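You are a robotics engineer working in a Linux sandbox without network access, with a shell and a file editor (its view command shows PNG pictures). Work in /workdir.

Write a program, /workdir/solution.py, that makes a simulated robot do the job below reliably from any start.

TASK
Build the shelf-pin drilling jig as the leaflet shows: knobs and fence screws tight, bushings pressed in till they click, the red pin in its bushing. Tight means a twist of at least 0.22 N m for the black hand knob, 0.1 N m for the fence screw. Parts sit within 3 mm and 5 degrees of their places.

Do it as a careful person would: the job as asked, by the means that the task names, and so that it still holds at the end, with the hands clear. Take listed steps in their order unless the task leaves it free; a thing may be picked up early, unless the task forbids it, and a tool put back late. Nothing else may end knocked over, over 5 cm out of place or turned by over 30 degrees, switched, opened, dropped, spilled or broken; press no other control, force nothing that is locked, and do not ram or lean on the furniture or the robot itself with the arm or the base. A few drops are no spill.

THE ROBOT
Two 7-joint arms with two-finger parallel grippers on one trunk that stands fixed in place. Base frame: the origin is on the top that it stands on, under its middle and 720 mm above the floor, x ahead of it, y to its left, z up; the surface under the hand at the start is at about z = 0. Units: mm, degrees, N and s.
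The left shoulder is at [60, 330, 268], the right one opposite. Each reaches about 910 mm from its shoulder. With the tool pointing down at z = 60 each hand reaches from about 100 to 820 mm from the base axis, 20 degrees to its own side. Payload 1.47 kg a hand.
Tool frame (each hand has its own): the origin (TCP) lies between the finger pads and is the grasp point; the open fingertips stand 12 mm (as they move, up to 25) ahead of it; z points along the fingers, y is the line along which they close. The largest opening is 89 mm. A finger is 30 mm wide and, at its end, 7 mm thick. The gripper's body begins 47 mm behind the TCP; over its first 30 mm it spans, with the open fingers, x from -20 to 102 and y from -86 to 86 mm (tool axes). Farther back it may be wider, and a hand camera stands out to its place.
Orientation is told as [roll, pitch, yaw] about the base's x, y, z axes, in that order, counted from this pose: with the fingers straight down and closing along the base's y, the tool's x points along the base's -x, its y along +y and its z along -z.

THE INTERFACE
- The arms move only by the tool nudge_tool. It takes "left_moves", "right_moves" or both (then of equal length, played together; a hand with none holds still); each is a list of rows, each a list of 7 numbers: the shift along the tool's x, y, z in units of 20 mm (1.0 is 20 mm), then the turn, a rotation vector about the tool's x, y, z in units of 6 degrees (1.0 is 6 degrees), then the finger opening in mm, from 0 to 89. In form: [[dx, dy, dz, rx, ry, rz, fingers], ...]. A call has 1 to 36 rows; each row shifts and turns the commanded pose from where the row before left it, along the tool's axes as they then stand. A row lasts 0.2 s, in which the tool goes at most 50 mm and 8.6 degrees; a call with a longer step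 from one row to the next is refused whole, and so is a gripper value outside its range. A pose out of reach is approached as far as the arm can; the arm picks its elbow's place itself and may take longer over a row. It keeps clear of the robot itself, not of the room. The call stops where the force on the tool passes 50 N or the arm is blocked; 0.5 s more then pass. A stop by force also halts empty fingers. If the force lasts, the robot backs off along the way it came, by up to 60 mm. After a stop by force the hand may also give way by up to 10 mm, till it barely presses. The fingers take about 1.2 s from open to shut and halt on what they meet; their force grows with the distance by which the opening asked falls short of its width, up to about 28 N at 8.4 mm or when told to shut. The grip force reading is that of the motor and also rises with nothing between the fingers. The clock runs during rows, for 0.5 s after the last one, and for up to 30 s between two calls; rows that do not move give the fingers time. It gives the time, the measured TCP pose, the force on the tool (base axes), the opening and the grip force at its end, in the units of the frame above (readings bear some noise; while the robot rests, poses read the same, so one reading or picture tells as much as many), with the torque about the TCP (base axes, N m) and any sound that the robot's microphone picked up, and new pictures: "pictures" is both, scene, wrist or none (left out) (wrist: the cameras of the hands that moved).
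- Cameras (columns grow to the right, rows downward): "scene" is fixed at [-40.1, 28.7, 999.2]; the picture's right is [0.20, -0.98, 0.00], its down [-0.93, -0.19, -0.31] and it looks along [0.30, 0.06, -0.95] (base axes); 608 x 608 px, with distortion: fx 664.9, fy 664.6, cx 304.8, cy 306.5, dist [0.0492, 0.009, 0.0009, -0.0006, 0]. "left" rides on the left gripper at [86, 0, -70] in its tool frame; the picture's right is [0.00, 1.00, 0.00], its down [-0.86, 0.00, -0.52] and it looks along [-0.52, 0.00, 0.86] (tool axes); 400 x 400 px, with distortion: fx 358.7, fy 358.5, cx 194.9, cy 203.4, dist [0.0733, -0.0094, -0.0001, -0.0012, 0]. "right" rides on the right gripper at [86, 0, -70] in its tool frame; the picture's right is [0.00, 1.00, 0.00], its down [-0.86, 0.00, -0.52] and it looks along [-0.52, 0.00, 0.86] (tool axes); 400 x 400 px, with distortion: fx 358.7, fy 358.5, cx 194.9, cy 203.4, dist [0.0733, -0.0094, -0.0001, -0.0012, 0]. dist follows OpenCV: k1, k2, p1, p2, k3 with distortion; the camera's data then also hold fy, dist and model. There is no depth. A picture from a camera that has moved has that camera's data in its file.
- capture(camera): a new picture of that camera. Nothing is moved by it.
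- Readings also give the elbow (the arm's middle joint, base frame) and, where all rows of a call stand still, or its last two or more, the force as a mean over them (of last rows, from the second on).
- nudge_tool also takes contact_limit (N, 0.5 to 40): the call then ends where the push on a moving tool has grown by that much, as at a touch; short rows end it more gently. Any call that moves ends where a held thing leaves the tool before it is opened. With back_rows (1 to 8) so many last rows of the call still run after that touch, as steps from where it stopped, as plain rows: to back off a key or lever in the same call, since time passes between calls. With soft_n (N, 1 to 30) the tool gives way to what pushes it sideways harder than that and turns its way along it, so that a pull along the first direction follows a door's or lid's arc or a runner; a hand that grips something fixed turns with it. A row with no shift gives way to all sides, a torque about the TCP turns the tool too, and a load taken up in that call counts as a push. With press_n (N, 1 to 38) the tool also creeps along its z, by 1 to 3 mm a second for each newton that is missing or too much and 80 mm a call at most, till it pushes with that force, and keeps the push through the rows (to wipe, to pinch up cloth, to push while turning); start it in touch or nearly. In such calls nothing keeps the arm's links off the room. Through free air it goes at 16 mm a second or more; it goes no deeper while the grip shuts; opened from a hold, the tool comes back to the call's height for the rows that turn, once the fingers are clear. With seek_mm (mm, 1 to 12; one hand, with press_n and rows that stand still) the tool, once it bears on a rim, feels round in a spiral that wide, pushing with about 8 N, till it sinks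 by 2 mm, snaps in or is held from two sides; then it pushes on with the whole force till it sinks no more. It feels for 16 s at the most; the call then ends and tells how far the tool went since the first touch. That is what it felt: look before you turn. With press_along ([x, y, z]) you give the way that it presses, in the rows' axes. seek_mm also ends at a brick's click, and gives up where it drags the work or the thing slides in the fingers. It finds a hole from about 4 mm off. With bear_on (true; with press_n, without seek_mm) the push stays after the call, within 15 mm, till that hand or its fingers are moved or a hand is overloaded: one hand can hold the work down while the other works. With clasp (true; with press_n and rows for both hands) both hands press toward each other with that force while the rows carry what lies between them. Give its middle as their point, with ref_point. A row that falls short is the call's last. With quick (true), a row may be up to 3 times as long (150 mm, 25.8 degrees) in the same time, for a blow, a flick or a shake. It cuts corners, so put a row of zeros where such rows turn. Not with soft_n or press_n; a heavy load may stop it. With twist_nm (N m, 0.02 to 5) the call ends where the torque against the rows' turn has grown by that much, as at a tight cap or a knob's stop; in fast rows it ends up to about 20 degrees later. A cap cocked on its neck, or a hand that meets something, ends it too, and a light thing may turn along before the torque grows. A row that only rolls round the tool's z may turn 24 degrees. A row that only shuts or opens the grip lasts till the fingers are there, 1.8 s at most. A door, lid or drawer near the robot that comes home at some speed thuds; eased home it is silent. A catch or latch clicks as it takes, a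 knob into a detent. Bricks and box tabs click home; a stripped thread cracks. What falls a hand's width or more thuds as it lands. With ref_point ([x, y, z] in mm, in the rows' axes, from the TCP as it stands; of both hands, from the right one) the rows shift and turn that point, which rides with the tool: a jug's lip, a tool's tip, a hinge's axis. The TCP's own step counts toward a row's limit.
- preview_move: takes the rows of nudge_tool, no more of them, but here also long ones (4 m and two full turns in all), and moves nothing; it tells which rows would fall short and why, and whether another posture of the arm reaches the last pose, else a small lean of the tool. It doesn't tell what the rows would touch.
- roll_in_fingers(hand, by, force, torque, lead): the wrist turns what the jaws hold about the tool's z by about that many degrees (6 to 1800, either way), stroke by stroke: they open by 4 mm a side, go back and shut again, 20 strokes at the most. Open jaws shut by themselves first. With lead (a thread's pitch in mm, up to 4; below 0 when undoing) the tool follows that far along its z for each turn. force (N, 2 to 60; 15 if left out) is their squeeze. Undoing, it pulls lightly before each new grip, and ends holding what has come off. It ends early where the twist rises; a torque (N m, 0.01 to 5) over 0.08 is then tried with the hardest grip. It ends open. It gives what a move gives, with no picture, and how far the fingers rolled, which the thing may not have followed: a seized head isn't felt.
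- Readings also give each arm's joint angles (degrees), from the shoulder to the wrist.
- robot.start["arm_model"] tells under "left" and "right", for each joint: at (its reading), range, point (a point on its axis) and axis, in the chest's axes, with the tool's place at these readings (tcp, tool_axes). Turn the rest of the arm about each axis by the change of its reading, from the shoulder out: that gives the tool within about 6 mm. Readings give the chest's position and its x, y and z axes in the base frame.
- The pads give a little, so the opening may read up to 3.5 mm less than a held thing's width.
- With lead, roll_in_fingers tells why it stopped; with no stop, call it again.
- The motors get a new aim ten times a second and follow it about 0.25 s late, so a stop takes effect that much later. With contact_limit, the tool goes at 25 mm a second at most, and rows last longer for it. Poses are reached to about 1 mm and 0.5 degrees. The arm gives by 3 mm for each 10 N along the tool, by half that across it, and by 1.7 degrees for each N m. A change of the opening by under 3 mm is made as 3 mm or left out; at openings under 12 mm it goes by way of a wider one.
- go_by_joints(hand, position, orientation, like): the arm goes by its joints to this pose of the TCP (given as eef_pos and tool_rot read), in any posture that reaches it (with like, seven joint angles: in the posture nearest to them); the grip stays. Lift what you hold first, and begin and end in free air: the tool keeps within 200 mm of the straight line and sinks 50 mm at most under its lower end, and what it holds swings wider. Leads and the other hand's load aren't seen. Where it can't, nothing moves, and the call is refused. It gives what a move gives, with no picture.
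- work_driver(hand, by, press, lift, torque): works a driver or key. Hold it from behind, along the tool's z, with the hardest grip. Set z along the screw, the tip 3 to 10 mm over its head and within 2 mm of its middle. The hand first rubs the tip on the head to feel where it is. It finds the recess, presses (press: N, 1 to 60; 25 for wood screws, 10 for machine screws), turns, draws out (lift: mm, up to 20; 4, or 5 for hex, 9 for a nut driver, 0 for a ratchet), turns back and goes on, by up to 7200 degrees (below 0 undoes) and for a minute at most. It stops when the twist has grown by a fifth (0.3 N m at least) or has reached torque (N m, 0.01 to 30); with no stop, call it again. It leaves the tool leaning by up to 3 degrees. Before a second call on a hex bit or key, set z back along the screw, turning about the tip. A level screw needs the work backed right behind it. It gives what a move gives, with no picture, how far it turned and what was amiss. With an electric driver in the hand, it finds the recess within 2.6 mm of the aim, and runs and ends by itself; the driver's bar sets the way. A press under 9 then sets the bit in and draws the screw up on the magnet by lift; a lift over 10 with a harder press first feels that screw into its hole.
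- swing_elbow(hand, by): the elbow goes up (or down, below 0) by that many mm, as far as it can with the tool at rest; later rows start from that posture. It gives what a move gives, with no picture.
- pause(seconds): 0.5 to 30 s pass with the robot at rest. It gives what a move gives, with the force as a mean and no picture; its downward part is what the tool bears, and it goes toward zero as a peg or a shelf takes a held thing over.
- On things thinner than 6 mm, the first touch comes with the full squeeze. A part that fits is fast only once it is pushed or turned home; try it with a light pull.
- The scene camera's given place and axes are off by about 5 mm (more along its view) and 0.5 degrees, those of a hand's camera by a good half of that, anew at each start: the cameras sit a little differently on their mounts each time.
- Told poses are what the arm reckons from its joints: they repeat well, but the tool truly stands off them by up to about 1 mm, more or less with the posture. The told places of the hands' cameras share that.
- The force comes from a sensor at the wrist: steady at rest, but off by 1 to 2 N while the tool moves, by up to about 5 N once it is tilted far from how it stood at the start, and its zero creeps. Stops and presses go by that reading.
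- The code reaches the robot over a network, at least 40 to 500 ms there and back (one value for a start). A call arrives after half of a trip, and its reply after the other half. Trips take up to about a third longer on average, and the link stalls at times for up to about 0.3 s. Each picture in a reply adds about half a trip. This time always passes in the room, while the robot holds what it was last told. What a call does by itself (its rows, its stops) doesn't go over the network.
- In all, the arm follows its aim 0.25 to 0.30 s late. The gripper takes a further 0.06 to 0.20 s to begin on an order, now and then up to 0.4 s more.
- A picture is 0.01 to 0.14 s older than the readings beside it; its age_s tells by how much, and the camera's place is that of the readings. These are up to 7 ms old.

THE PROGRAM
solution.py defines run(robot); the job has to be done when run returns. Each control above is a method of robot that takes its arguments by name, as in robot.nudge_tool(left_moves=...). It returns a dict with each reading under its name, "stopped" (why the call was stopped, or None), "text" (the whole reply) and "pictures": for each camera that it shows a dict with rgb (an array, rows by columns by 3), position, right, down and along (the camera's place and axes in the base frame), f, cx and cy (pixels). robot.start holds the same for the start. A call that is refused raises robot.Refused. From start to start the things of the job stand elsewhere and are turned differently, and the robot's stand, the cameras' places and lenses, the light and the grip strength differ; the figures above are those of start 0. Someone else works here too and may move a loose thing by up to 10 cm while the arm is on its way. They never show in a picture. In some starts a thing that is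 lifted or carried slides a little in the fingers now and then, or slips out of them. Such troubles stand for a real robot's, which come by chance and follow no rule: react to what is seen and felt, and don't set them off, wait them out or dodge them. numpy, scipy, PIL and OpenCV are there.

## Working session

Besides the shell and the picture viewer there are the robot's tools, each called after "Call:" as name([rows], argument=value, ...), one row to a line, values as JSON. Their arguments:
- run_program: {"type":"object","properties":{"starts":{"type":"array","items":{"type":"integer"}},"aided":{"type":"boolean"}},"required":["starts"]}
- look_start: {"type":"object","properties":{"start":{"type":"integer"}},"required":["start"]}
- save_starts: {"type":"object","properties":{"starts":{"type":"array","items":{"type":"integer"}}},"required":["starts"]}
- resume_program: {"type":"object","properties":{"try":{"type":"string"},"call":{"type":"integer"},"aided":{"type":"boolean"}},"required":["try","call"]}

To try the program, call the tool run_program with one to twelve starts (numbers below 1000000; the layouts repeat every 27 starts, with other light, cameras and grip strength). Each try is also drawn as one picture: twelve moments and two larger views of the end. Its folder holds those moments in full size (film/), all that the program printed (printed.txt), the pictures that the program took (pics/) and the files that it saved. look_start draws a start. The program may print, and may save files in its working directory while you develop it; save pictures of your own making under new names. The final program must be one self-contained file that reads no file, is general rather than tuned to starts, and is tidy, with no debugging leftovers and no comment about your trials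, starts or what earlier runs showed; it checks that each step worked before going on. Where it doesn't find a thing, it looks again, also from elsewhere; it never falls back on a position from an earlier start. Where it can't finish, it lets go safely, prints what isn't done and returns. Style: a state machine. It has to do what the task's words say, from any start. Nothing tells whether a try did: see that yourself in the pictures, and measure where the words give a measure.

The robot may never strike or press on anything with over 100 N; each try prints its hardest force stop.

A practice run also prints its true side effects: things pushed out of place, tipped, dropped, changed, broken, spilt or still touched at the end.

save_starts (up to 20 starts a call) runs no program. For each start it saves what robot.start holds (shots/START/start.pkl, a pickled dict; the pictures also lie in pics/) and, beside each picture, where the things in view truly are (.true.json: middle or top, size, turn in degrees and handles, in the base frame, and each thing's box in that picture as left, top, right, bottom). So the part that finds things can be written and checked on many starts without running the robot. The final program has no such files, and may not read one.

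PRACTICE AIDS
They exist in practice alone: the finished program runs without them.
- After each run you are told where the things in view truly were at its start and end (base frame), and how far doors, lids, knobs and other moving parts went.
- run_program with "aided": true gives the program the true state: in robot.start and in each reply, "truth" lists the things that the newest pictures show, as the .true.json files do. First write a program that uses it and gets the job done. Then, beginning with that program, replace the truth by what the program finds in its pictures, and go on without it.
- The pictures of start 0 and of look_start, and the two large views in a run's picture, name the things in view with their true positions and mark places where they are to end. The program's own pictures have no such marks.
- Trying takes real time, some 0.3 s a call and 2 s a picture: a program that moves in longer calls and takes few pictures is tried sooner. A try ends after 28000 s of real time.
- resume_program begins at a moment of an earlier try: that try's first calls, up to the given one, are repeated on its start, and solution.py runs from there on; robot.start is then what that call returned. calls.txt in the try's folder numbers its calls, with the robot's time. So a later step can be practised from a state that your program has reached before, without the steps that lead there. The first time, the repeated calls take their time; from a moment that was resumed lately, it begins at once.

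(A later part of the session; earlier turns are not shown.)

```bash
cd /workdir && cat src/f_build.py | sed -n 1,520p
```

```text
# ---------------------------------------------------------------- the job

# Where a part belongs on the jig. rim: the height of its top as its foot meets the stud or the hole.
# mark: the outline of what receives it, with that outline's height.
Seat = namedtuple("Seat", "kind x y rim top mark")
SPACER_SEATS = [Seat(SPACER, BAR_X, y, STUD_TOP + 20, SPACER_TOP, None) for y in STUD_YS]
BAR_SEAT = Seat(BAR, BAR_X, 0, STUD_TOP + 18, BAR_TOP, None)
WASHER_SEATS = [Seat(WASHER, BAR_X, y, STUD_TOP + 2, WASHER_TOP, None) for y in STUD_YS]
KNOB_SEATS = [Seat(KNOB, BAR_X, y, STUD_TOP + 22.5, KNOB_TOP, None) for y in STUD_YS]
BUSHING_SEATS = [Seat(BUSHING, BAR_X, y, BAR_TOP + 25, BUSHING_TOP, (holes(6.2, [0]), BAR_TOP)) for y in BUSHING_YS]
PIN_SEAT = Seat(PIN, BAR_X, BUSHING_YS[-1], BUSHING_TOP + 47, PIN_TOP, (BUSHING.outlines, BUSHING_TOP))
FENCE_SEAT = Seat(FENCE, FENCE_X, 0, BASE_TOP + 20, FENCE_TOP, None)
SCREW_SEATS = [Seat(SCREW, FENCE_X, y, FENCE_TOP + 34, LOOSE_SCREW_TOP, (holes(3.3, [0]), FENCE_TOP)) for y in SCREW_YS]

# The places, round the one aimed at, at which a part is tried on its seat.
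PECKS = [np.zeros(2)] + [spot((0, 0, angle + 30 * ring), 1.2 * ring, 0) for ring in (1, 1.75) for angle in range(0, 360, 60)]
LOOKOUTS = [(330, 180), (380, 60), (280, 290), (450, 180)]
COLUMNS = post(SHOULDERS["left"], 600, 75, 600) + post(SHOULDERS["right"], 600, 75, 600) + post((0, 0), 600, 55, 600)
HANDOVER = np.array([290, 0, 330])
HALF_TURNS = np.arange(-720, 361, 180)
ATTEMPTS = 7


def plan_pushes(start, goal, tray, posts):
    """First pushes, best first, that lead a flat washer between the posts (x, y, radius) to the goal.

    Gives the end of each push, and how far to the side of the washer the shut fingers go behind it.
    A push is better if the fingers can rest on the tray from its start.
    """
    def margin(points):
        return (PARTS_TRAY.size[:2] - abs((points - tray[:2]) @ turn(tray[2])[:2, :2])).min(-1)

    nodes = np.array([start, goal, *(spot(tray, x, y) for x in range(-36, 13, 6) for y in range(-63, 64, 7))])
    lengths = np.linalg.norm(nodes - nodes[:, None], axis=2, keepdims=True) + 1e-9
    ways = (nodes - nodes[:, None]) / lengths
    lefts = ways[..., ::-1] * (-1, 1)
    ahead, aside = (np.einsum("ijk,ipk->ijp", axis, posts[:, :2] - nodes[:, None]) for axis in (ways, lefts))
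    washer = np.where(ahead > 0, np.hypot(np.maximum(ahead - lengths, 0), aside) - WASHER.size[0], np.inf)
    beyond = np.maximum(0, np.maximum(-35 - ahead, ahead - lengths + 8))
    sides, costs = (0, 4, -4, 8, -8), []
    for side in sides:
        room = (np.minimum(washer, np.hypot(beyond, np.maximum(0, abs(aside - side) - 15))) - posts[:, 2]).min(2)
        overlap = np.max([margin(nodes[:, None] - 16 * ways + (side + edge) * lefts) for edge in (-13, 13)], 0)
        costs.append(1 + lengths[..., 0] / 200 + 3 / room.clip(1e-3, 6) + 4 * ramp(overlap, 5, 1) + abs(side) / 100)
    best = np.where((lengths[..., 0] > 1) & (margin(nodes) > 3 + lengths[..., 0] / 14), np.min(costs, 0), np.inf)
    rest = np.where(np.arange(len(nodes)) == 1, 0, np.inf)
    for _ in range(5):
        rest = np.minimum(rest, (best + rest).min(1))
    totals = best[0] + rest
    return [(nodes[k], sides[np.argmin(costs, 0)[0, k]]) for k in np.argsort(totals)[:30] if totals[k] < 30]


class Builder:
    """What is known about the bench, and the steps of the job."""

    def __init__(self, robot):
        self.robot, self.left, self.right = robot, Hand(robot, "left"), Hand(robot, "right")
        self.jig, self.bench, self.seated, self.things, self.leaflet = None, None, [], [], []
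        self.doubted, self.surveys, self.troubles = [], 0, []
        self.wanted, self.unchecked, self.stand = None, None, None

    # ------------------------------------------------------------ knowing where things are

    def pose_of(self, seat):
        return np.array([*spot(self.jig, seat.x, seat.y), self.jig[2], seat.top])

    @property
    def trays(self):
        return [thing for thing in self.things if thing.kind in (BUSHING_TRAY, PARTS_TRAY)]

    @property
    def tray(self):
        for thing in self.things:
            if thing.kind is PARTS_TRAY:
                return thing
        raise Trouble("the parts tray is not in sight")

    @property
    def pegs(self):
        return [spot(thing.pose, *peg) for thing in self.things if thing.kind is PARTS_TRAY for peg in PEGS]

    def floor_at(self, place):
        """The height of the table, the base or the tray under this place."""
        low = np.array([[*place[:2], 1]])
        return max([0] + [thing.pose[3] for thing in (Thing(BASE, self.jig), *self.trays) if clearance(low, thing.blocks) < 0])

    def jig_blocks(self, jig):
        """The studs and the seated parts of a jig with this pose."""
        parts = [Thing(seat.kind, (*spot(jig, seat.x, seat.y), jig[2], seat.top)) for seat in self.seated]
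        studs = [post(spot(jig, BAR_X, y), STUD_TOP, 4, STUD_TOP - BASE_TOP) for y in STUD_YS]
        return [block for blocks in studs + [part.blocks for part in parts] for block in blocks]

    def obstacles(self, but=(), margin=0):
        """The blocks of all that is known; but for the base and the trays, they are swollen by the margin."""
        if self.jig is None:
            return COLUMNS
        things = [thing for thing in self.things if thing not in but]
        floors = Thing(BASE, self.jig).blocks + [thing.blocks[0] for thing in things if thing in self.trays]
        blocks = [part for thing in things if thing not in self.trays for part in thing.blocks]
        blocks += [box((*thing.pose[:3], STAND_TOP), STAND_SIZE) for thing in things if thing.kind is DRIVER]
        blocks += [part for peg in self.pegs for part in post(peg, PEG_TOP, PEG_RADIUS, PEG_TOP)]
        return floors + swollen(blocks + COLUMNS + self.leaflet + self.jig_blocks(self.jig), margin)

    def fit_jig(self, view, jig, reach, blocks=()):
        """The pose of the jig, measured by its base and the parts on it, and the share of their edges that shows."""
        parts = [outline._replace(points=outline.points + (seat.x, seat.y, seat.top - BASE_TOP))
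                 for seat in self.seated if seat.kind in (BAR, BUSHING, FENCE) for outline in seat.kind.outlines]
        blocks = [*self.jig_blocks(jig), *blocks]
        whole, share = fit([view], BASE_CLOSE_UP + parts, jig, reach, blocks, (1, 1, 1, 0))
        base, own_share = fit([view], BASE_CLOSE_UP, whole, 2, blocks, (1, 1, 1, 0))
        return base if own_share > 0.7 and apart(base, whole) < 2 else whole, share

    def spot_jig(self, view, centre, half):
        """The pose of the jig, if this view shows it anywhere round this place."""
        if BAR_SEAT not in self.seated:
            return next((base.pose for base in find(BASE, [view], centre, half) if base.score > 0.4), None)
        guesses = find_board(BASE.size, "not table", [view], centre, half, BASE_TOP)[:3]
        fits = [self.fit_jig(view, (*spot(guess, x, y), *guess[2:]), 6)
                for guess, _ in guesses for x in (-6, 6) for y in range(-30, 31, 10)]
        return next((pose for pose, share in sorted(fits, key=lambda pair: -pair[1]) if share > 0.55), None)

    def look_from(self, hand, place, height, yaw=ALONG):
        self.travel(hand, (*place[:2], height), yaw)
        view = hand.look()
        view.blocks += self.leaflet
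        return view

    def find_jig(self):
        """Finds the base, looking from one place after another."""
        self.use(self.left, WIDE)
        for lookout in LOOKOUTS:
            view = self.look_from(self.left, lookout, HIGH)
            jig = self.spot_jig(view, lookout, (170, 260))
            if jig is not None:
                self.jig, self.bench = jig, jig if self.bench is None else self.bench
                self.things = self.things or find(BAR, [view], spot(jig, 130, 0), 130, least=0.3)[:1]
                return
        raise Trouble("the base is not in sight")

    def calibrate(self, hand):
        """Learns how the camera sits from views all round the base, and the fingertips' height by touch."""
        self.use(hand, WIDE)
        middle = spot(self.jig, 30, 0)
        low, high = hand.yaw_range(middle)
        yaws = [yaw for yaw in range(90, -451, -90) if low - 5 < yaw < high + 5]
        views = [self.look_from(hand, middle, 130, yaw) for yaw in yaws]
        views += [self.look_from(hand, middle - 50 * turn(yaw)[:2, 0], 250, yaw) for yaw in yaws[::-1] if yaw % 180 == 0]
        bars = [(BAR.outlines, thing.pose) for thing in self.things if thing.kind is BAR]
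        correction, _ = fit_mount(views, [(BASE_CLOSE_UP, self.jig), *bars])
        for view in views:
            view.remount(correction)
        pose, share = fit(views, BASE_CLOSE_UP, self.jig, 10, free=(1, 1, 1, 0))
        if share < 0.7:
            raise Trouble("the views of the base do not agree")
        self.jig = pose
        hand.calibrate(views, correction)
        hand.opening = 24
        self.travel(hand, (*spot(self.jig, -23, 0), BASE_TOP + 33), ALONG)
        hand.slide(BASE_TOP + 18, 0.7, 2.5)
        excess = hand.tcp[2] - fingertips(hand.width) - BASE_TOP
        if abs(excess) > 2.5:
            raise Trouble("the base is not felt")
        hand.shift_readings((0, 0, excess))
        hand.slide(LOW, 30)

    def survey(self):
        """Looks over the bench and notes all that is not yet on the jig; each time from other places."""
        shift = spot((0, 0, 130 * self.surveys), 35 * (self.surveys > 0), 0)
        sights = []
        for hand, places, nearer in ((self.left, [(30, 340), (80, 420), (130, 340), (130, 130), (60, 130)], [(-70, 110)]),
                                     (self.right, [(110, -190), (10, -220)], [(60, -440), (-70, -150)])):
            self.use(hand, WIDE)
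            sights.append([self.look_from(hand, spot(self.bench, *place) + shift, HIGH)
                           for place in places + nearer * (self.surveys > 0)])
        self.surveys += 1
        left, middle, right, everywhere = sights[0][:3], sights[0][3:5], sights[1][:2], sum(sights, [])
        self.leaflet = self.leaflet or find_leaflet(left + middle, spot(self.bench, 250, 0), (100, 160))
        for view in everywhere:
            view.blocks += COLUMNS + self.leaflet + self.jig_blocks(self.jig)
        self.things, missed = self.trays, []
        for kind, count, views, centre, half in (
                (BUSHING_TRAY, 1, left, (30, 280), 80), (PARTS_TRAY, 1, right, (30, -280), 80),
                (BAR, 1, middle, (60, 0), (210, 160)), (FENCE, 1, middle, (60, 0), (210, 160)),
                (SPACER, 2, left + middle, (90, 170), (240, 320)), (KNOB, 2, left + middle, (90, 170), (240, 320)),
                (BUSHING, 6, left + middle, (50, 170), (200, 320)), (PIN, 1, right, (30, -250), 170),
                (WASHER, 2, right, (30, -250), 170), (SCREW, 2, right, (30, -250), 170),
                (DRIVER, 1, right, (110, -260), 150)):
            count -= sum(known.kind is kind for known in (*self.things, *self.seated, self.unchecked) if known)
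            if count > 0:
                found = self.sift(find(kind, views, spot(self.bench, *centre), half, self.pegs, 0.4))[:count]
                self.things += found
                if sum(not self.doubts(thing) for thing in found) < count or kind is self.wanted:
                    missed.append((kind, found, count))
        for kind, found, count in missed:
            self.search_bench(kind, everywhere, found, count)

    def search_bench(self, kind, views, found, count):
        """Makes up the count of a kind, of which these are found in their usual places, from all over the bench."""
        region = spot(self.bench, 30, -65), (240, 470)
        self.things = [thing for thing in self.things if thing not in found]
        found = self.sift(found + find(kind, views, *region, self.pegs, 0.4))[:count]
        sure = [thing for thing in found if thing.share > 0.7 and not self.doubts(thing)]
        if kind.body and len(sure) < count:
            masks = self.obstacles(margin=4) + swollen([part for thing in sure for part in thing.blocks], 3)
            found = self.sift(found + find_fallen(kind, views, *region, self.floor_at, masks))
        self.things += found[:count]

    def sift(self, things):
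        """The things, best first, without those that would reach into something or into a better one."""
        solids = [box(other.pose, other.kind.size) for other in (Thing(BASE, self.jig), *self.things) if not other.is_round]
        solids += self.jig_blocks(self.jig) + COLUMNS + swollen(self.leaflet, 20)
        pegs = [block for peg in self.pegs for block in post(peg, 40, PEG_RADIUS, 40)]
        kept = []
        for thing in sorted(things, key=self.merit, reverse=True):
            room = clearance(thing.point(1)[None], solids + pegs * (thing.kind.size != WASHER.size))
            rivals = kept + [other for other in self.things if other.is_round and self.merit(other) > self.merit(thing)]
            if room >= (0 if thing.is_round else 5) and all(apart(thing.middle, other.middle) > 16 for other in rivals):
                kept.append(thing)
        return kept

    def doubts(self, thing):
        """How often something like this thing has turned out not to be there."""
        return sum(apart(thing.middle, other.middle) < 6 and (thing.tilt > 0) == (other.tilt > 0) for other in self.doubted)

    def merit(self, thing):
        return thing.share * thing.score - 0.25 * self.doubts(thing)

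    def sight_jig(self, hand, seat, height=LOW):
        """Goes over the seat and measures the jig from there; gives the view."""
        self.use(hand)
        for _ in range(3):
            pose = self.pose_of(seat)
            view = self.look_from(hand, pose, height, pose[2] + ALONG)
            jig, share = self.fit_jig(view, self.jig, 5, self.load_in(hand, view).blocks if hand.load else [])
            if share < 0.6:
                jig = self.spot_jig(self.look_from(hand, spot(self.jig, 0, 60), HIGH), self.jig[:2], 130)
            self.jig = self.jig if jig is None else jig
            if share >= 0.6 and apart(self.pose_of(seat), pose) < 4:
                return view
        raise Trouble("the jig is not where it was")

    @staticmethod
    def load_in(hand, view):
        """The held thing, where it is thought to be in this view."""
        x, y, top = view.tcp + view.tool @ hand.load.offset
        return Thing(hand.load.kind, (x, y, bearing((0, 0), -view.tool[:2, 0]) + hand.load.skew, top))

    def is_seen_on(self, hand, seat, proud):
        """Looks, from two heights if need be, whether the part is on its seat or stands this proud of it."""
        for height in (LOW, LOW + 40):
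            view = self.sight_jig(hand, seat, height)
            expected = Thing(seat.kind, self.pose_of(seat) + (0, 0, 0, proud))
            seen = expected.measured([view], 2, self.jig_blocks(self.jig))
            if seen.share > 0.4 and apart(seen.pose, expected.pose) < 2:
                return True
        return False

    # ------------------------------------------------------------ moving about

    def use(self, hand, opening=None):
        """Gets the other hand out of this one's way."""
        self.park(self.right if hand is self.left else self.left)
        if opening and not hand.load:
            hand.opening = opening

    def park(self, hand):
        if np.linalg.norm(hand.aim - PARKS[hand.side]) > 10:
            self.travel(hand, PARKS[hand.side], ALONG)
            hand.unwind()

    def travel(self, hand, place, yaw):
        """Goes up, across and down; close to its own shoulder, the arm swings its elbow out before it goes down."""
        route = self.plan_route(hand, place, yaw)
        if route and place[2] < LOW + 50 and apart(place, SHOULDERS[hand.side]) < 218:
            hand.move(*route)
            hand.swing_out()
            route = []
        hand.move(*route, (place, yaw))

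    def plan_route(self, hand, place, yaw):
        """The first route, up and across to over a place, that keeps clear of all tall things."""
        if apart(hand.aim, place) < 8 and abs(hand.yaw - yaw) < 6:
            return []
        tall = [part for part in self.obstacles() if part.origin[2] + part.high[2] > PIN_TOP + 5]
        routes = []
        for level in (LOW, HIGH):
            first, last = max(level, hand.aim[2]), max(level, place[2])
            routes.append([((*hand.aim[:2], max(first, last)), hand.yaw), ((*place[:2], max(first, last)), yaw)])
            if self.jig is not None:
                pivot = spot(self.jig, 30, 0)
                turns = np.clip((hand.yaw, yaw), *hand.yaw_range(pivot))
                routes.append([((*hand.aim[:2], first), hand.yaw), ((*pivot, first), turns[0]),
                               ((*pivot, last), turns[1]), ((*place[:2], last), yaw)])
        routes = [route for route in routes if all(hand.reaches(at) for at, _ in route)] or routes

        def room(route):
            steps = hand.line(route, 30, 15)[len(hand.line(route[:1], 30, 15)) - 1:]
            return min(15, *(clearance(hand.shape(*step)[::3], tall) for step in steps))

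        return routes[0] if room(routes[0]) >= 15 else max(routes, key=lambda route: round(room(route) / 3))

    # ------------------------------------------------------------ taking things

    def next_thing(self, kind):
        """The thing of this kind to take next. Washers on pegs come first, then the one nearest the tray's corner."""
        choice = [thing for thing in self.things if thing.kind.size == kind.size]
        if not choice:
            raise Trouble(f"no {kind.name} is in sight")
        if kind is WASHER:
            corner = self.corner(self.right)
            choice.sort(key=lambda washer: (washer.pose[3] != PEG_TOP, apart(washer.pose, corner)))
        return choice[0]

    def hand_for(self, kind):
        """The hand that holds a thing, else the nearer one, unless its arm cannot fold so far."""
        for hand in (self.left, self.right):
            if hand.load:
                return hand
        reaches = {hand: apart(self.next_thing(kind).pose, SHOULDERS[hand.side]) for hand in (self.left, self.right)}
        swaps = sum(isinstance(trouble, OutOfReach) for trouble in self.troubles) + (min(reaches.values()) < 188)
        return sorted(reaches, key=reaches.get)[int(swaps % 2)]

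    def roomiest_yaw(self, hand, places, yaws, opening, but):
        """The yaw at which the hand has most room with its TCP at these places, and that room."""
        low, high = hand.yaw_range(places[0])
        tips = places[0][2] - fingertips(opening)
        blocks = [part for part in self.obstacles(but)
                  if part.origin[2] + part.high[2] > tips and clearance(np.array(places), [part]) < 200]
        rooms = {yaw: min(9, *(clearance(hand.shape(place, turn(yaw) @ DOWN, opening), blocks) for place in places))
                 for yaw in [yaw for yaw in yaws if low < yaw < high] or yaws}
        yaw = max(rooms, key=lambda yaw: rooms[yaw] - abs(yaw - ALONG) / 150)
        return yaw, rooms[yaw]

    def grip_pose(self, hand, thing):
        """The place of the TCP and the yaw at which the thing is to be gripped."""
        x, y, heading, top = thing.pose
        place = np.array([x, y, top - thing.kind.bite + fingertips(2 * thing.kind.size[0])])
        if not thing.is_round:
            return place, heading + ALONG
        yaws = heading + HALF_TURNS if thing.kind is LEANING_WASHER or thing.tilt else range(-450, 91, 10)
        return place, self.roomiest_yaw(hand, [place], yaws, hand.opening, [thing])[0]

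    def revise(self, thing, found):
        """Replaces what was known of a thing by what a close look has found."""
        self.things.remove(thing)
        if not found:
            self.doubted.append(thing)
            raise Trouble(f"the {thing.kind.name} is not where it was")
        self.things.insert(0, found[0])
        return found[0]

    def examine(self, hand, kind):
        """Brings the hand over a thing of this kind and measures it from there."""
        thing = self.next_thing(kind)
        if thing.is_round and (thing.tilt or self.troubles and kind is not WASHER):
            thing = self.examine_fallen(hand, thing)
        if thing.tilt:
            return thing
        _, yaw = self.grip_pose(hand, thing)
        for _ in range(3):
            top = thing.pose[3]
            views = [self.look_from(hand, thing.pose, height, yaw) for height in (max(LOW, top + 110), top + 75)]
            if kind is WASHER:
                tray = self.tray.measured(views, 3)
                self.tray.pose = tray.pose if tray.share > 0.6 else self.tray.pose
            if kind is DRIVER or thing.is_round:
                found = find(kind, views, thing.pose[:2], 15, self.pegs, 0.42, [thing], [top] * (top not in kind.tops))
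            else:
                found = [seen for seen in [thing.measured(views, 6)] if seen.share > 0.55]
            before, thing = thing, self.revise(thing, found)
            earlier, (_, yaw) = yaw, self.grip_pose(hand, thing)
            if apart(thing.pose, before.pose) < 10 and abs(yaw - earlier) < 25:
                break
        if kind is FENCE and fit(views, FENCE.outlines[1:], thing.pose, 2)[1] < 0.15:
            thing = self.revise(thing, [fallen(FENCE, *thing.middle, thing.pose[2], 90)])
        return thing

    def fetch(self, hand, kind):
        """Finds a thing of this kind and takes it."""
        self.use(hand, 2 * kind.size[0] + (26 if kind is DRIVER else 11))
        if hand.is_swung or abs(hand.joints[2]) > 80:
            self.park(hand)
        if kind is WASHER:
            return self.fetch_washer(hand)
        thing = self.examine(hand, kind)
        if thing.tilt:
            return self.take_fallen(hand, thing)
        return self.take(hand, thing, *self.grip_pose(hand, thing))

    def get(self, seat):
        """Gives a hand that holds this seat's part upright."""
        self.wanted = seat.kind
        for _ in range(8):
            hand = self.hand_for(seat.kind)
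            if not hand.load:
                if not seat.kind.body:
                    self.use(hand, 60)
                    self.sight_jig(hand, seat)
                self.fetch(hand, seat.kind)
            elif hand.load.tilt > 70:
                self.hand_over(hand)
            elif hand.load.tilt or hand.load.failures > 1:
                self.set_down(hand)
            else:
                return hand
        raise Trouble(f"the {seat.kind.name} does not come upright")

    def take(self, hand, thing, place, yaw):
        """Grips a thing from above and lifts it clear."""
        kind = thing.kind
        if self.roomiest_yaw(hand, [place], [yaw], hand.opening, [thing, *self.trays])[1] < 2:
            hand.opening = 2 * kind.size[0] + 6
        self.pinch(hand, thing, place, yaw)
        if abs(hand.width - 2 * kind.size[0]) > 2.5:
            self.doubted.append(thing)
            raise Trouble(f"the fingers missed the {kind.name}")
        self.lift(hand, thing, AWRY * (kind is LEANING_WASHER or thing.tilt > 0))

    @staticmethod
    def pinch(hand, thing, place, yaw):
        slack = 9 if thing.tilt else 2.5
        hand.settle((*place[:2], thing.blocks[0].origin[2] + 10 + fingertips(hand.opening)), yaw)
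        if hand.slide(place[2], 2, 3) and hand.slide(place[2], 1, 3) and hand.tcp[2] > place[2] + slack:
            raise Trouble(f"the fingers do not get round the {thing.kind.name}")
        hand.grip(0)

    def lift(self, hand, thing, tilt):
        """Lifts the gripped thing, giving way sideways where it sticks."""
        kind, height = thing.kind, hand.aim[2]
        self.things.remove(thing)
        offset = hand.tool.T @ (thing.middle + (0, 0, kind.size[2] / 2) - hand.tcp) * (1, 0, 1)
        hand.load = Load(kind, float(hand.width), offset, thing.pose[2] - hand.yaw, hand.tcp, hand.yaw, tilt)
        for _ in range(6):
            if not hand.slide(height + (90 if kind is DRIVER else 25), 4, 12):
                return
            push = hand.reading("contact_force") * (1, 1, 0)
            hand.glide(hand.aim + push / max(np.linalg.norm(push), 1), 1)
        self.let_go(hand)
        raise Trouble(f"the {kind.name} does not come free")

    @staticmethod
    def let_go(hand, height=LOW):
        load, hand.load = hand.load, None
        hand.grip(min(WIDE, load.width + (26 if load.kind is DRIVER else 9)))
        hand.stand_up()
        hand.slide(hand.aim[2] + 20, 8)
        hand.slide(max(height, hand.aim[2]), 30)

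    def put_back(self, hand):
        """Puts the load down where it came from."""
        load = hand.load
        self.travel(hand, load.origin + (0, 0, 90), load.yaw)
        hand.slide(load.origin[2] - 5, 2, 4)
        self.let_go(hand)

    # ------------------------------------------------------------ things that have fallen over

    def examine_fallen(self, hand, thing):
        """Measures a round part that may have fallen, from all sides on which the hand has room."""
        kind, place, (low, high) = thing.kind, thing.middle + (0, 0, 115), hand.yaw_range(thing.middle)
        yaws = [yaw for yaw in np.linspace(high - 5, low + 55, 4)
                if self.roomiest_yaw(hand, [place], [yaw], hand.opening, [thing])[1] > 8]
        views = [self.look_from(hand, place, place[2], yaw) for yaw in yaws] or [self.look_from(hand, place, HIGH)]
        tops, masks = {*kind.tops, self.floor_at(place) + kind.size[2]}, self.obstacles([thing], 1.5)
        found = find(kind, views, place[:2], 15, self.pegs, 0.4, tops=tops)
        if not found:
            found = [fit_fallen(kind, views, seen.middle, self.floor_at(seen.middle), 0.5, masks)
                     for seen in find_fallen(kind, views, place[:2], 30, self.floor_at, masks)[:1]]
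        return self.revise(thing, found)

    def take_fallen(self, hand, thing):
        """Grips a fallen part so that it can be turned upright; where there is no room for that, grips it anyhow."""
        body, heading = thing.kind.body, thing.pose[2]
        if not body:
            point, width, yaws = thing.middle + 60 * thing.axes[:, 1] + (0, 0, 4), 20, [heading + ALONG]
        elif thing.tilt > 135:
            point, width, yaws = thing.point(body.free + 6), 2 * body.cylinders[-1][0], range(-450, 91, 10)
        elif thing.tilt > 70:
            point, width, yaws = thing.point(body.free + 15), 2 * body.cylinders[-1][0], [hand.allowed_yaw(thing.middle, heading)]
        else:
            point, width, yaws = thing.point(6), 2 * thing.kind.size[0], [hand.allowed_yaw(thing.middle, heading + 180)]
        grips = [self.rate_grip(hand, thing, point, yaws, width + spare) for spare in (11, 6)]
        is_neat = max(grips)[0] > 1
        if not is_neat and body:
            for angle in range(0, 360, 30):
                yaw = hand.allowed_yaw(thing.middle, heading + angle)
                grips += [self.rate_grip(hand, thing, thing.middle + aside * turn(yaw)[:, 0], [yaw],
                                         self.girth(thing, yaw) + 6, 0.5 * (angle % 90 > 0)) for aside in range(-12, 13, 3)]
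        _, hand.opening, yaw, place = max(grips)
        self.pinch(hand, thing, np.array(place), yaw)
        if hand.width < 3.5:
            self.doubted.append(thing)
            raise Trouble(f"the fingers missed the {thing.kind.name}")
        self.lift(hand, thing, thing.tilt if is_neat and abs(hand.width - width) < 3 else AWRY)

    @staticmethod
    def girth(thing, yaw):
        """How wide the fingers must open for a fallen round part at this yaw."""
        return 2 * abs((np.vstack(thing.solids()) - thing.middle) @ turn(yaw)[:, 1]).max()

    def rate_grip(self, hand, thing, point, yaws, opening, handicap=0):
        """The merit, the opening, the best yaw and the place of a grip that reaches a little below this point."""
        floor, tips = self.floor_at(thing.middle), fingertips(opening)
        place = np.array([*point[:2], max(point[2] - 6, floor + 3.5) + tips])
        yaw, room = self.roomiest_yaw(hand, [place], yaws, opening, [thing])
        merit = min(room, 3.4) - apart(point, thing.middle) / 200 - handicap
        return merit, opening, yaw, (*place[:2], max(point[2] - 6, floor - 0.5) + tips)

    def present(self, hand, middle, yaw, axes):
        """Brings the middle of the load to a place, with the tool swung from this yaw to these axes."""
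        place = middle - axes @ (hand.load.offset + (0, 0, hand.load.kind.size[2] / 2))
        self.use(hand)
        self.travel(hand, place + (0, 0, 30), yaw)
        hand.swing(hand.aim, axes)
        hand.swing(place, axes)

    def set_down(self, hand):
        """Puts a part down in front of the base, swung towards upright if its tilt is known, to be taken anew."""
```

```bash
cd /workdir && cat src/f_build.py | sed -n 520,914p
```

```text
        """Puts a part down in front of the base, swung towards upright if its tilt is known, to be taken anew."""
        load, sign = hand.load, 1 if hand is self.left else -1
        if not load.kind.body:
            self.put_back(hand)
            return self.survey()
        if load.kind.size == WASHER.size:
            return self.lay_flat(hand, spot(self.corner(self.right), 18, 0))
        place = np.array([np.clip(self.jig[0] - 105, 110, 140), 95 * sign, 45])
        lean = min(load.tilt, 40) * (load.tilt > AWRY)
        yaw = 90 * sign - 180 if lean else hand.allowed_yaw(place, ALONG - load.skew)
        self.present(hand, place, yaw, turn(yaw) @ DOWN @ turn(lean, "y"))
        hand.slide(hand.aim[2] - 47, 1.5, 2.5)
        self.let_go(hand)
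        self.things.insert(0, fallen(load.kind, *place[:2], load.kind.size[2] / 2, 0, AWRY))

    def hand_over(self, giver):
        """One hand holds a fallen part out sideways, and the other takes it by its top."""
        taker, sign, yaw = (self.right, -1, 0) if giver is self.left else (self.left, 1, -360)
        load, kind, lean = giver.load, giver.load.kind, min(giver.load.tilt, 90)
        width, height = 2 * kind.size[0], kind.size[2]
        ahead = fingertips(width) - (min(kind.bite, kind.body.free - 2) if kind.body else kind.bite)
        held = -180 - 90 * sign if kind.body else -180
        self.present(giver, HANDOVER, held, turn(sign * lean, "x") @ turn(held) @ DOWN)
        axes = turn(sign * (lean - load.tilt), "x") @ DOWN
        top = giver.tcp + giver.tool @ (load.offset + (0, 0, height / 2)) - axes[:, 2] * height / 2
        taker.opening = width + 11
        self.travel(taker, top - (ahead + 60) * axes[:, 2], yaw)
        taker.swing(taker.aim, axes)
        taker.swing(top - (ahead + 18) * axes[:, 2], axes)
        taker.glide(top - ahead * axes[:, 2], 1.5, 4)
        taker.grip(0)
        if abs(taker.width - width) > 2.5:
            taker.grip(width + 11)
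            taker.swing(taker.aim - 60 * axes[:, 2], axes)
            giver.load = load._replace(tilt=AWRY)
            raise Trouble(f"the {kind.name} does not go from hand to hand")
        offset = np.array([0, 0, (top - taker.tcp) @ axes[:, 2]])
        origin = load.origin + turn(load.yaw) @ DOWN @ load.offset
        taker.load = Load(kind, width, offset, load.skew, np.array([*origin[:2], height + offset[2]]), load.yaw)
        self.let_go(giver)
        self.park(giver)
        taker.stand_up()
        if not kind.body:
            self.put_back(taker)
            self.things.insert(0, Thing(kind, (*origin[:2], load.yaw + load.skew, height)))

    # ------------------------------------------------------------ washers that are off their pegs

    def fetch_washer(self, hand):
        """A flat washer is too thin to pinch: it is pushed out over a corner of the tray and taken there."""
        for _ in range(12):
            hand.opening = 34
            washer = self.examine(hand, WASHER)
            if washer.pose[3] == PEG_TOP or washer.kind is LEANING_WASHER or washer.tilt:
                return self.take(hand, washer, *self.grip_pose(hand, washer))
            corner = self.corner(hand)
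            inward, aside = turn(corner[2])[:2, :2].T @ (washer.pose[:2] - corner[:2])
            if inward < 7.5 and abs(aside) < 4:
                return self.take(hand, washer, *self.corner_grip(hand, corner)[:2])
            self.push(hand, washer, spot(corner, 6, 0))
        raise Trouble("the washer does not get to the tray's corner")

    def corner(self, hand):
        """The roomier of the tray's corners by the pegs, with the heading that points into the tray."""
        pose, (width, length, _) = self.tray.pose, PARTS_TRAY.size
        corners = [(*spot(pose, -width, -sign * length), pose[2] + 45 * sign) for sign in (1, -1)]
        return max(corners, key=lambda corner: self.corner_grip(hand, corner)[2])

    def corner_grip(self, hand, corner):
        place = np.array([*spot(corner, -4.2, 0), PARTS_TRAY.size[2] - 3.3 + fingertips(24)])
        washers = [thing for thing in self.things if thing.kind.size == WASHER.size]
        return place, *self.roomiest_yaw(hand, [place], corner[2] + HALF_TURNS, 34, [self.tray, *washers])

    def lay_flat(self, hand, place):
        """Puts down on the tray a washer that is held aslant."""
        top = PARTS_TRAY.size[2] + WASHER.size[2]
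        self.travel(hand, (*place, top + 40), ALONG)
        hand.slide(top + 2 - hand.load.offset[2], 1, 1.5)
        self.let_go(hand, 0)
        self.things.insert(0, Thing(WASHER, (*place, 0, top)))

    def push(self, hand, washer, goal):
        """Pushes a flat washer one straight stretch towards the goal, with the side of the shut fingers."""
        others = [(*thing.pose[:2], thing.kind.size[0]) for thing in self.things if thing.is_round and thing is not washer]
        posts = np.array([(*peg, PEG_RADIUS) for peg in self.pegs] + others)
        height = PARTS_TRAY.size[2] + fingertips(0)
        if washer.pose[3] != PARTS_TRAY.size[2] + WASHER.size[2]:
            raise Trouble("the washer lies where it cannot be picked up")
        for end, side in plan_pushes(washer.pose[:2], goal, self.tray.pose, posts):
            heading = bearing(washer.pose, end)
            first, last = (np.array([*spot((*place[:2], heading), -behind, side), height])
                           for place, behind in ((washer.pose, 23), (end, 19)))
            yaw, room = self.roomiest_yaw(hand, [first, last], heading + ALONG + HALF_TURNS, 0, [washer])
            if room > 1:
                break
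        else:
            raise Trouble("there is no room to push the washer")
        hand.opening = 0
        self.travel(hand, first + (0, 0, 50), yaw)
        hand.settle(first + (0, 0, 15), yaw)
        hand.slide(height - 3, 1, 2)
        if hand.tcp[2] > height + 0.7:
            raise Trouble("the fingers do not get behind the washer")
        if hand.tcp[2] > height - 1.8:
            hand.glide(hand.aim + (*(last - hand.tcp)[:2], 0), 3, 22, press_n=3)
        else:
            hand.settle(first, yaw)
            hand.glide(hand.aim + 12 * turn(heading)[:, 0], 2, 8)
        washer.pose[:2] = spot((*hand.tcp[:2], heading), 19, -side)
        hand.glide(np.array([*spot((*hand.aim[:2], heading), -2, 0), height + 6]), 3)
        hand.slide(height + 50, 20)

    # ------------------------------------------------------------ putting things in place

    @staticmethod
    def sight_load(hand, view, expected):
        """Notes how the load has shifted; one view cannot tell along from down, so down is taken till its height is felt."""
        load, is_felt = hand.load, hand.load.failures > 0
        pose, share = fit_held(view, load.kind.outlines, expected.pose, (1, is_felt, not expected.is_round, not is_felt))
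        if share > 0.65:
            x, y, z = view.tool.T @ (pose - expected.pose)[[0, 1, 3]]
            hand.load = load._replace(offset=load.offset + (x * (abs(x) > 1.8), y, z * (z > 1.8)),
                                      skew=load.skew + pose[2] - expected.pose[2])

    def carry_to(self, hand, seat):
        """Brings the held part over its seat; gives the pose at which it is to go down."""
        view = self.sight_jig(hand, seat)
        expected = self.load_in(hand, view)
        self.sight_load(hand, view, expected)
        pose = self.pose_of(seat)
        if seat.mark:
            outlines, height = seat.mark
            mark, share = fit([view], outlines, (*pose[:3], height), 2, expected.blocks)
            if share > 0.5 and apart(mark, pose) < 1.5:
                pose[:2] = mark[:2]
        return pose

    @staticmethod
    def insert(hand, pose, rim):
        """Feels the held thing past the rim, trying round about, and lowers it till it rests."""
        load = hand.load
        yaw = hand.yaw if Thing(load.kind, pose).is_round else pose[2] - load.skew
        offset = turn(yaw) @ DOWN @ load.offset
        is_plug = load.kind in (BUSHING, PIN, FENCE, SCREW)
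        height = rim + 10
        for peck in PECKS[:2] if is_plug else PECKS:
            hand.settle(np.array([*(pose[:2] + peck), height]) - offset, yaw)
            rests = hand.slide(max(rim - 6, pose[3] - 4) - offset[2], 0.8, 2.5)
            if rests and is_plug and hand.tcp[2] + offset[2] > pose[3] + 1:
                hand.seek()
            if not rests or pose[3] + 1.8 < hand.tcp[2] + offset[2] < rim - 2.2:
                rests = hand.slide(pose[3] - 5 - offset[2], 3, 5)
            top = hand.tcp[2] + offset[2]
            if not rests:
                raise Trouble(f"the seat of the {load.kind.name} is not felt")
            if top < max(rim - 5, pose[3] + 1.8):
                return top
            height = max(top, rim) + 3
            hand.slide(height - offset[2], 3)
        hand.load = load._replace(offset=load.offset + (0, 0, np.clip(top - rim, -4, 8)), failures=load.failures + 1)
        raise Trouble(f"the {load.kind.name} does not go in")

    def set_on(self, seat):
        """Sets a part on its seat, unless that is done and only the check is due; gives the hand that is there."""
        if seat is self.unchecked:
            return self.left
        hand = self.get(seat)
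        pose = self.carry_to(hand, seat)
        self.insert(hand, pose + (0, 0, 0, 7.5 * (seat.kind is KNOB)), seat.rim)
        if seat.kind is KNOB:
            hand.slide(hand.aim[2] - 2.3, 1)
            hand.roll(240, 15, twist_nm=0.2)
        self.unchecked = seat
        self.let_go(hand, 0 if seat.kind in (BUSHING, SCREW) else LOW)
        return hand

    def confirm(self, seat, is_there):
        self.unchecked = None
        if not is_there:
            raise Trouble(f"the {seat.kind.name} is not on its seat")
        self.seated.append(seat)

    def fit_part(self, seat):
        """Sets a part on its seat and sees that it is there. A knob is only started on its thread."""
        self.confirm(seat, self.is_seen_on(self.set_on(seat), seat, 6.5 * (seat.kind is KNOB)))

    def set_screw(self, seat):
        """Drops a screw into its hole and feels that it stands there."""
        self.confirm(seat, abs(self.press(self.set_on(seat), seat, 0)[0] - seat.top) < 2.5)

    def press(self, hand, seat, force):
        """Touches a part with the shut fingers, and presses on it; gives its height and whether it clicked."""
        self.use(hand)
        hand.opening = 0
        place = self.pose_of(seat)
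        self.travel(hand, (*place[:2], seat.top + 14 + fingertips(0)), place[2] + ALONG)
        hand.grip(0)
        if hand.slide(seat.top - 5 + fingertips(0), 1, 3) and force:
            hand.slide(hand.aim[2] - 18, 1, force)
        felt = hand.tcp[2] - fingertips(0), hand.heard_click
        hand.slide(LOW, 30)
        return felt

    def fit_bushing(self, seat):
        """Drops a bushing into its hole and presses it home till it clicks."""
        height, clicked = self.press(self.set_on(seat), seat, 36)
        if height > seat.top + 0.6 and not clicked:
            raise Trouble("the bushing did not click")
        self.confirm(seat, height > seat.top - 3)

    def tighten_knob(self, seat):
        """Runs a knob down and tightens it, while the other hand holds the jig by the guide bar."""
        hand, helper = (self.left, self.right) if seat.y > 0 else (self.right, self.left)
        self.use(helper, 54)
        hold = BAR_SEAT._replace(y=-np.sign(seat.y) * 80)
        self.sight_jig(helper, hold)
        x, y, heading, _ = self.pose_of(hold)
        yaw = heading + (ALONG if helper is self.left else ALONG - 180)
        self.travel(helper, (x, y, BAR_TOP + 35), yaw)
        helper.settle(np.array([x, y, BAR_TOP + 32]), yaw)
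        if helper.slide(BAR_TOP - 14 + fingertips(36), 3, 5):
            raise Trouble("the fingers do not get round the guide bar")
        helper.grip(0)
        hand.opening = 45
        place = self.pose_of(seat)
        first = hand.yaw_range(place)[1] - 15
        view = self.look_from(hand, place, LOW, first)
        knob = Thing(KNOB, place + (0, 0, 0, 7))
        jig, share = self.fit_jig(view, self.jig, 4, knob.blocks)
        if share > 0.5:
            place = spot(jig, seat.x, seat.y)
        hand.settle(np.array([*place[:2], KNOB_TOP + 40]), first)
        if hand.slide(KNOB_TOP + 15, 3, 5):
            raise Trouble("the fingers do not get round the knob")
        twist = self.screw_down(hand)
        hand.slide(LOW, 20)
        helper.grip(54)
        helper.slide(LOW, 20)
        self.park(helper)
        if twist < 0.27:
            raise Trouble("the knob is not tight")
        if abs(self.press(hand, seat, 0)[0] - KNOB_TOP) > 1.5:
            raise Trouble("the knob is not down")

    @staticmethod
    def screw_down(hand):
        """Turns the knob stroke by stroke till it is tight; gives the greatest twist."""
        first, height, snug, greatest = hand.yaw, hand.aim[2], False, 0
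        for _ in range(18):
            slack = hand.twist
            hand.grip(0)
            if abs(hand.width - 2 * KNOB.size[0]) > 2.5:
                raise Trouble("the fingers missed the knob")
            if snug:
                while greatest < KNOB_TWIST and first - hand.yaw < 2 * LOBE:
                    hand.roll(5, 5)
                    greatest = max(greatest, hand.twist - slack)
            else:
                hand.slide(height - 1, 1)
                hand.roll(5 * LOBE, twist_nm=0.1)
            snug = snug or bool(hand.reply["stopped"])
            hand.grip(45)
            if greatest > 0.27:
                break
            hand.slide(height, 2)
            hand.roll(-LOBE * np.floor((first + 10 - hand.yaw) / LOBE))
            first = hand.yaw
        return greatest

    # ------------------------------------------------------------ the driver

    def take_driver(self):
        if not self.right.load:
            self.fetch(self.right, DRIVER)
            self.stand = self.stand or self.right.load

    def sight_bit(self, view):
        """Takes the held driver to be where its bit is, which is in line with both ends of its panel."""
        hand, length = self.right, DRIVER.size[2]
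        pose = np.array([*view.tcp[:2], *self.load_in(hand, view).pose[2:]])
        slid, share = fit_held(view, DRIVER.outlines[:1], pose, (1, 0, 1, 1))
        if share > 0.6 and slid[3] < pose[3] - 2:
            pose[3] = slid[3]
        (upper, one), (lower, other) = (fit([view], [end], pose, 4, free=(1, 1, 1, 0)) for end in DRIVER.outlines)
        if min(one, other) > 0.6:
            tip = lower + (lower - upper) * (length - PANEL_FOOT) / (PANEL_FOOT - PANEL_TOP)
            offset = view.tool.T @ ((*tip[:2], pose[3] - length) - view.tcp) - (0, 0, length)
            hand.load = hand.load._replace(offset=offset)

    def drive_screw(self, seat):
        """Sets the bit on a screw and runs the driver till its clutch clicks."""
        hand = self.right
        self.take_driver()
        for peck in PECKS[:7]:
            self.sight_bit(self.sight_jig(hand, seat, HIGH - 20))
            pose = self.pose_of(seat)
            yaw = pose[2] + ALONG
            tip = turn(yaw) @ DOWN @ (hand.load.offset + (0, 0, DRIVER.size[2]))
            hand.settle(np.array([*(pose[:2] + 2 * peck), LOOSE_SCREW_TOP + 12]) - tip, yaw)
            hand.slide(FENCE_TOP - 3 - tip[2], 1, 3)
            touch = hand.tcp[2]
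            hand.slide(hand.aim[2] + 7, 3)
            hand.note(self.robot.work_driver(hand=hand.side, by=3600, press=12, lift=4, torque=0.3), astray=True)
            done = hand.heard_click and hand.tcp[2] < max(SCREW_TOP - 1 - tip[2], touch - 4.5)
            hand.slide(hand.aim[2] + 20, 4)
            if done:
                return
        raise Trouble("the screw is not tight")

    def stow_driver(self):
        """Puts the driver's bit back into the hole in the middle of its stand."""
        hand, taken = self.right, self.stand
        self.take_driver()
        view = self.look_from(hand, taken.origin, HIGH - 20, taken.yaw)
        self.sight_bit(view)
        stand, share = fit([view], STAND_OUTLINES, (*taken.origin[:2], taken.yaw + taken.skew, STAND_TOP), 8,
                           self.load_in(hand, view).blocks, (1, 1, 1, 0))
        if share < 0.5:
            raise Trouble("the driver's stand is not where it was")
        pose = np.array([*stand[:2], taken.yaw + taken.skew, DRIVER_TOP])
        if self.insert(hand, pose, STAND_TOP + DRIVER.size[2]) > DRIVER_TOP + 25:
            raise Trouble("the driver does not go into its stand")
        self.let_go(hand, HIGH)
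        self.things.append(Thing(DRIVER, pose))

    # ------------------------------------------------------------ the state machine

    def clear_hands(self):
        for hand in (self.right, self.left):
            self.park(hand)

    def free_hands(self):
        """Lifts the hands off the work, the higher one first; one that has a load keeps it."""
        for hand in sorted((self.left, self.right), key=lambda hand: -hand.aim[2]):
            if not hand.load and hand.aim[2] < LOW - 5:
                hand.grip(min(WIDE, hand.width + 10))
            hand.stand_up()
            if hand.aim[2] < LOW - 5:
                hand.slide(LOW, 10)
            if not (hand.load and hand.load.kind is DRIVER):
                self.park(hand)

    def recover(self):
        """Frees the hands and, unless one of them has a load, looks round anew."""
        self.free_hands()
        if not (self.left.load or self.right.load):
            self.find_jig()
            if self.surveys:
                self.survey()

    def give_up(self):
        """Puts down what is held where it came from, and clears the hands."""
        self.free_hands()
        for hand in (self.left, self.right):
            if hand.load:
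                self.put_back(hand)
        self.clear_hands()

    def states(self):
        """The states of the job in the leaflet's order, each with its action."""
        left, right = self.left, self.right
        states = {"clear the hands": self.clear_hands, "find the jig": self.find_jig,
                  "calibrate the left hand": partial(self.calibrate, left),
                  "calibrate the right hand": partial(self.calibrate, right), "survey the bench": self.survey}
        for name, action, seats in (
                ("fit spacer", self.fit_part, SPACER_SEATS), ("fit guide bar", self.fit_part, [BAR_SEAT]),
                ("fit washer", self.fit_part, WASHER_SEATS), ("start knob", self.fit_part, KNOB_SEATS),
                ("tighten knob", self.tighten_knob, KNOB_SEATS[::-1]),
                ("press in bushing", self.fit_bushing, BUSHING_SEATS), ("fit pin", self.fit_part, [PIN_SEAT]),
                ("fit fence", self.fit_part, [FENCE_SEAT]), ("set screw", self.set_screw, SCREW_SEATS)):
            states.update({f"{name} {number}": partial(action, seat) for number, seat in enumerate(seats, 1)})
        states["take the driver"] = self.take_driver
        states.update({f"drive screw {n}": partial(self.drive_screw, seat) for n, seat in enumerate(SCREW_SEATS, 1)})
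        return {**states, "put the driver back": self.stow_driver, "withdraw": self.clear_hands}


def run(robot):
    """Goes from state to state; a state that fails leads to "recover" and back, or to "give up"."""
    builder = Builder(robot)
    actions = builder.states()
    pending = list(actions)
    actions.update({"recover": builder.recover, "give up": builder.give_up})
    state = pending[0]
    while state != "end":
        try:
            actions[state]()
        except (Trouble, robot.Refused) as trouble:
            print(f"{state}: {trouble}")
            builder.troubles.append(trouble)
            state = "end" if state == "give up" else "recover" if len(builder.troubles) < ATTEMPTS else "give up"
            continue
        if state == pending[0]:
            pending, builder.troubles = pending[1:], []
        state = "end" if state == "give up" or not pending else pending[0]
    print(f'Not done: "{pending[0]}" and all that follows it.' if pending else "The jig is built.")
```

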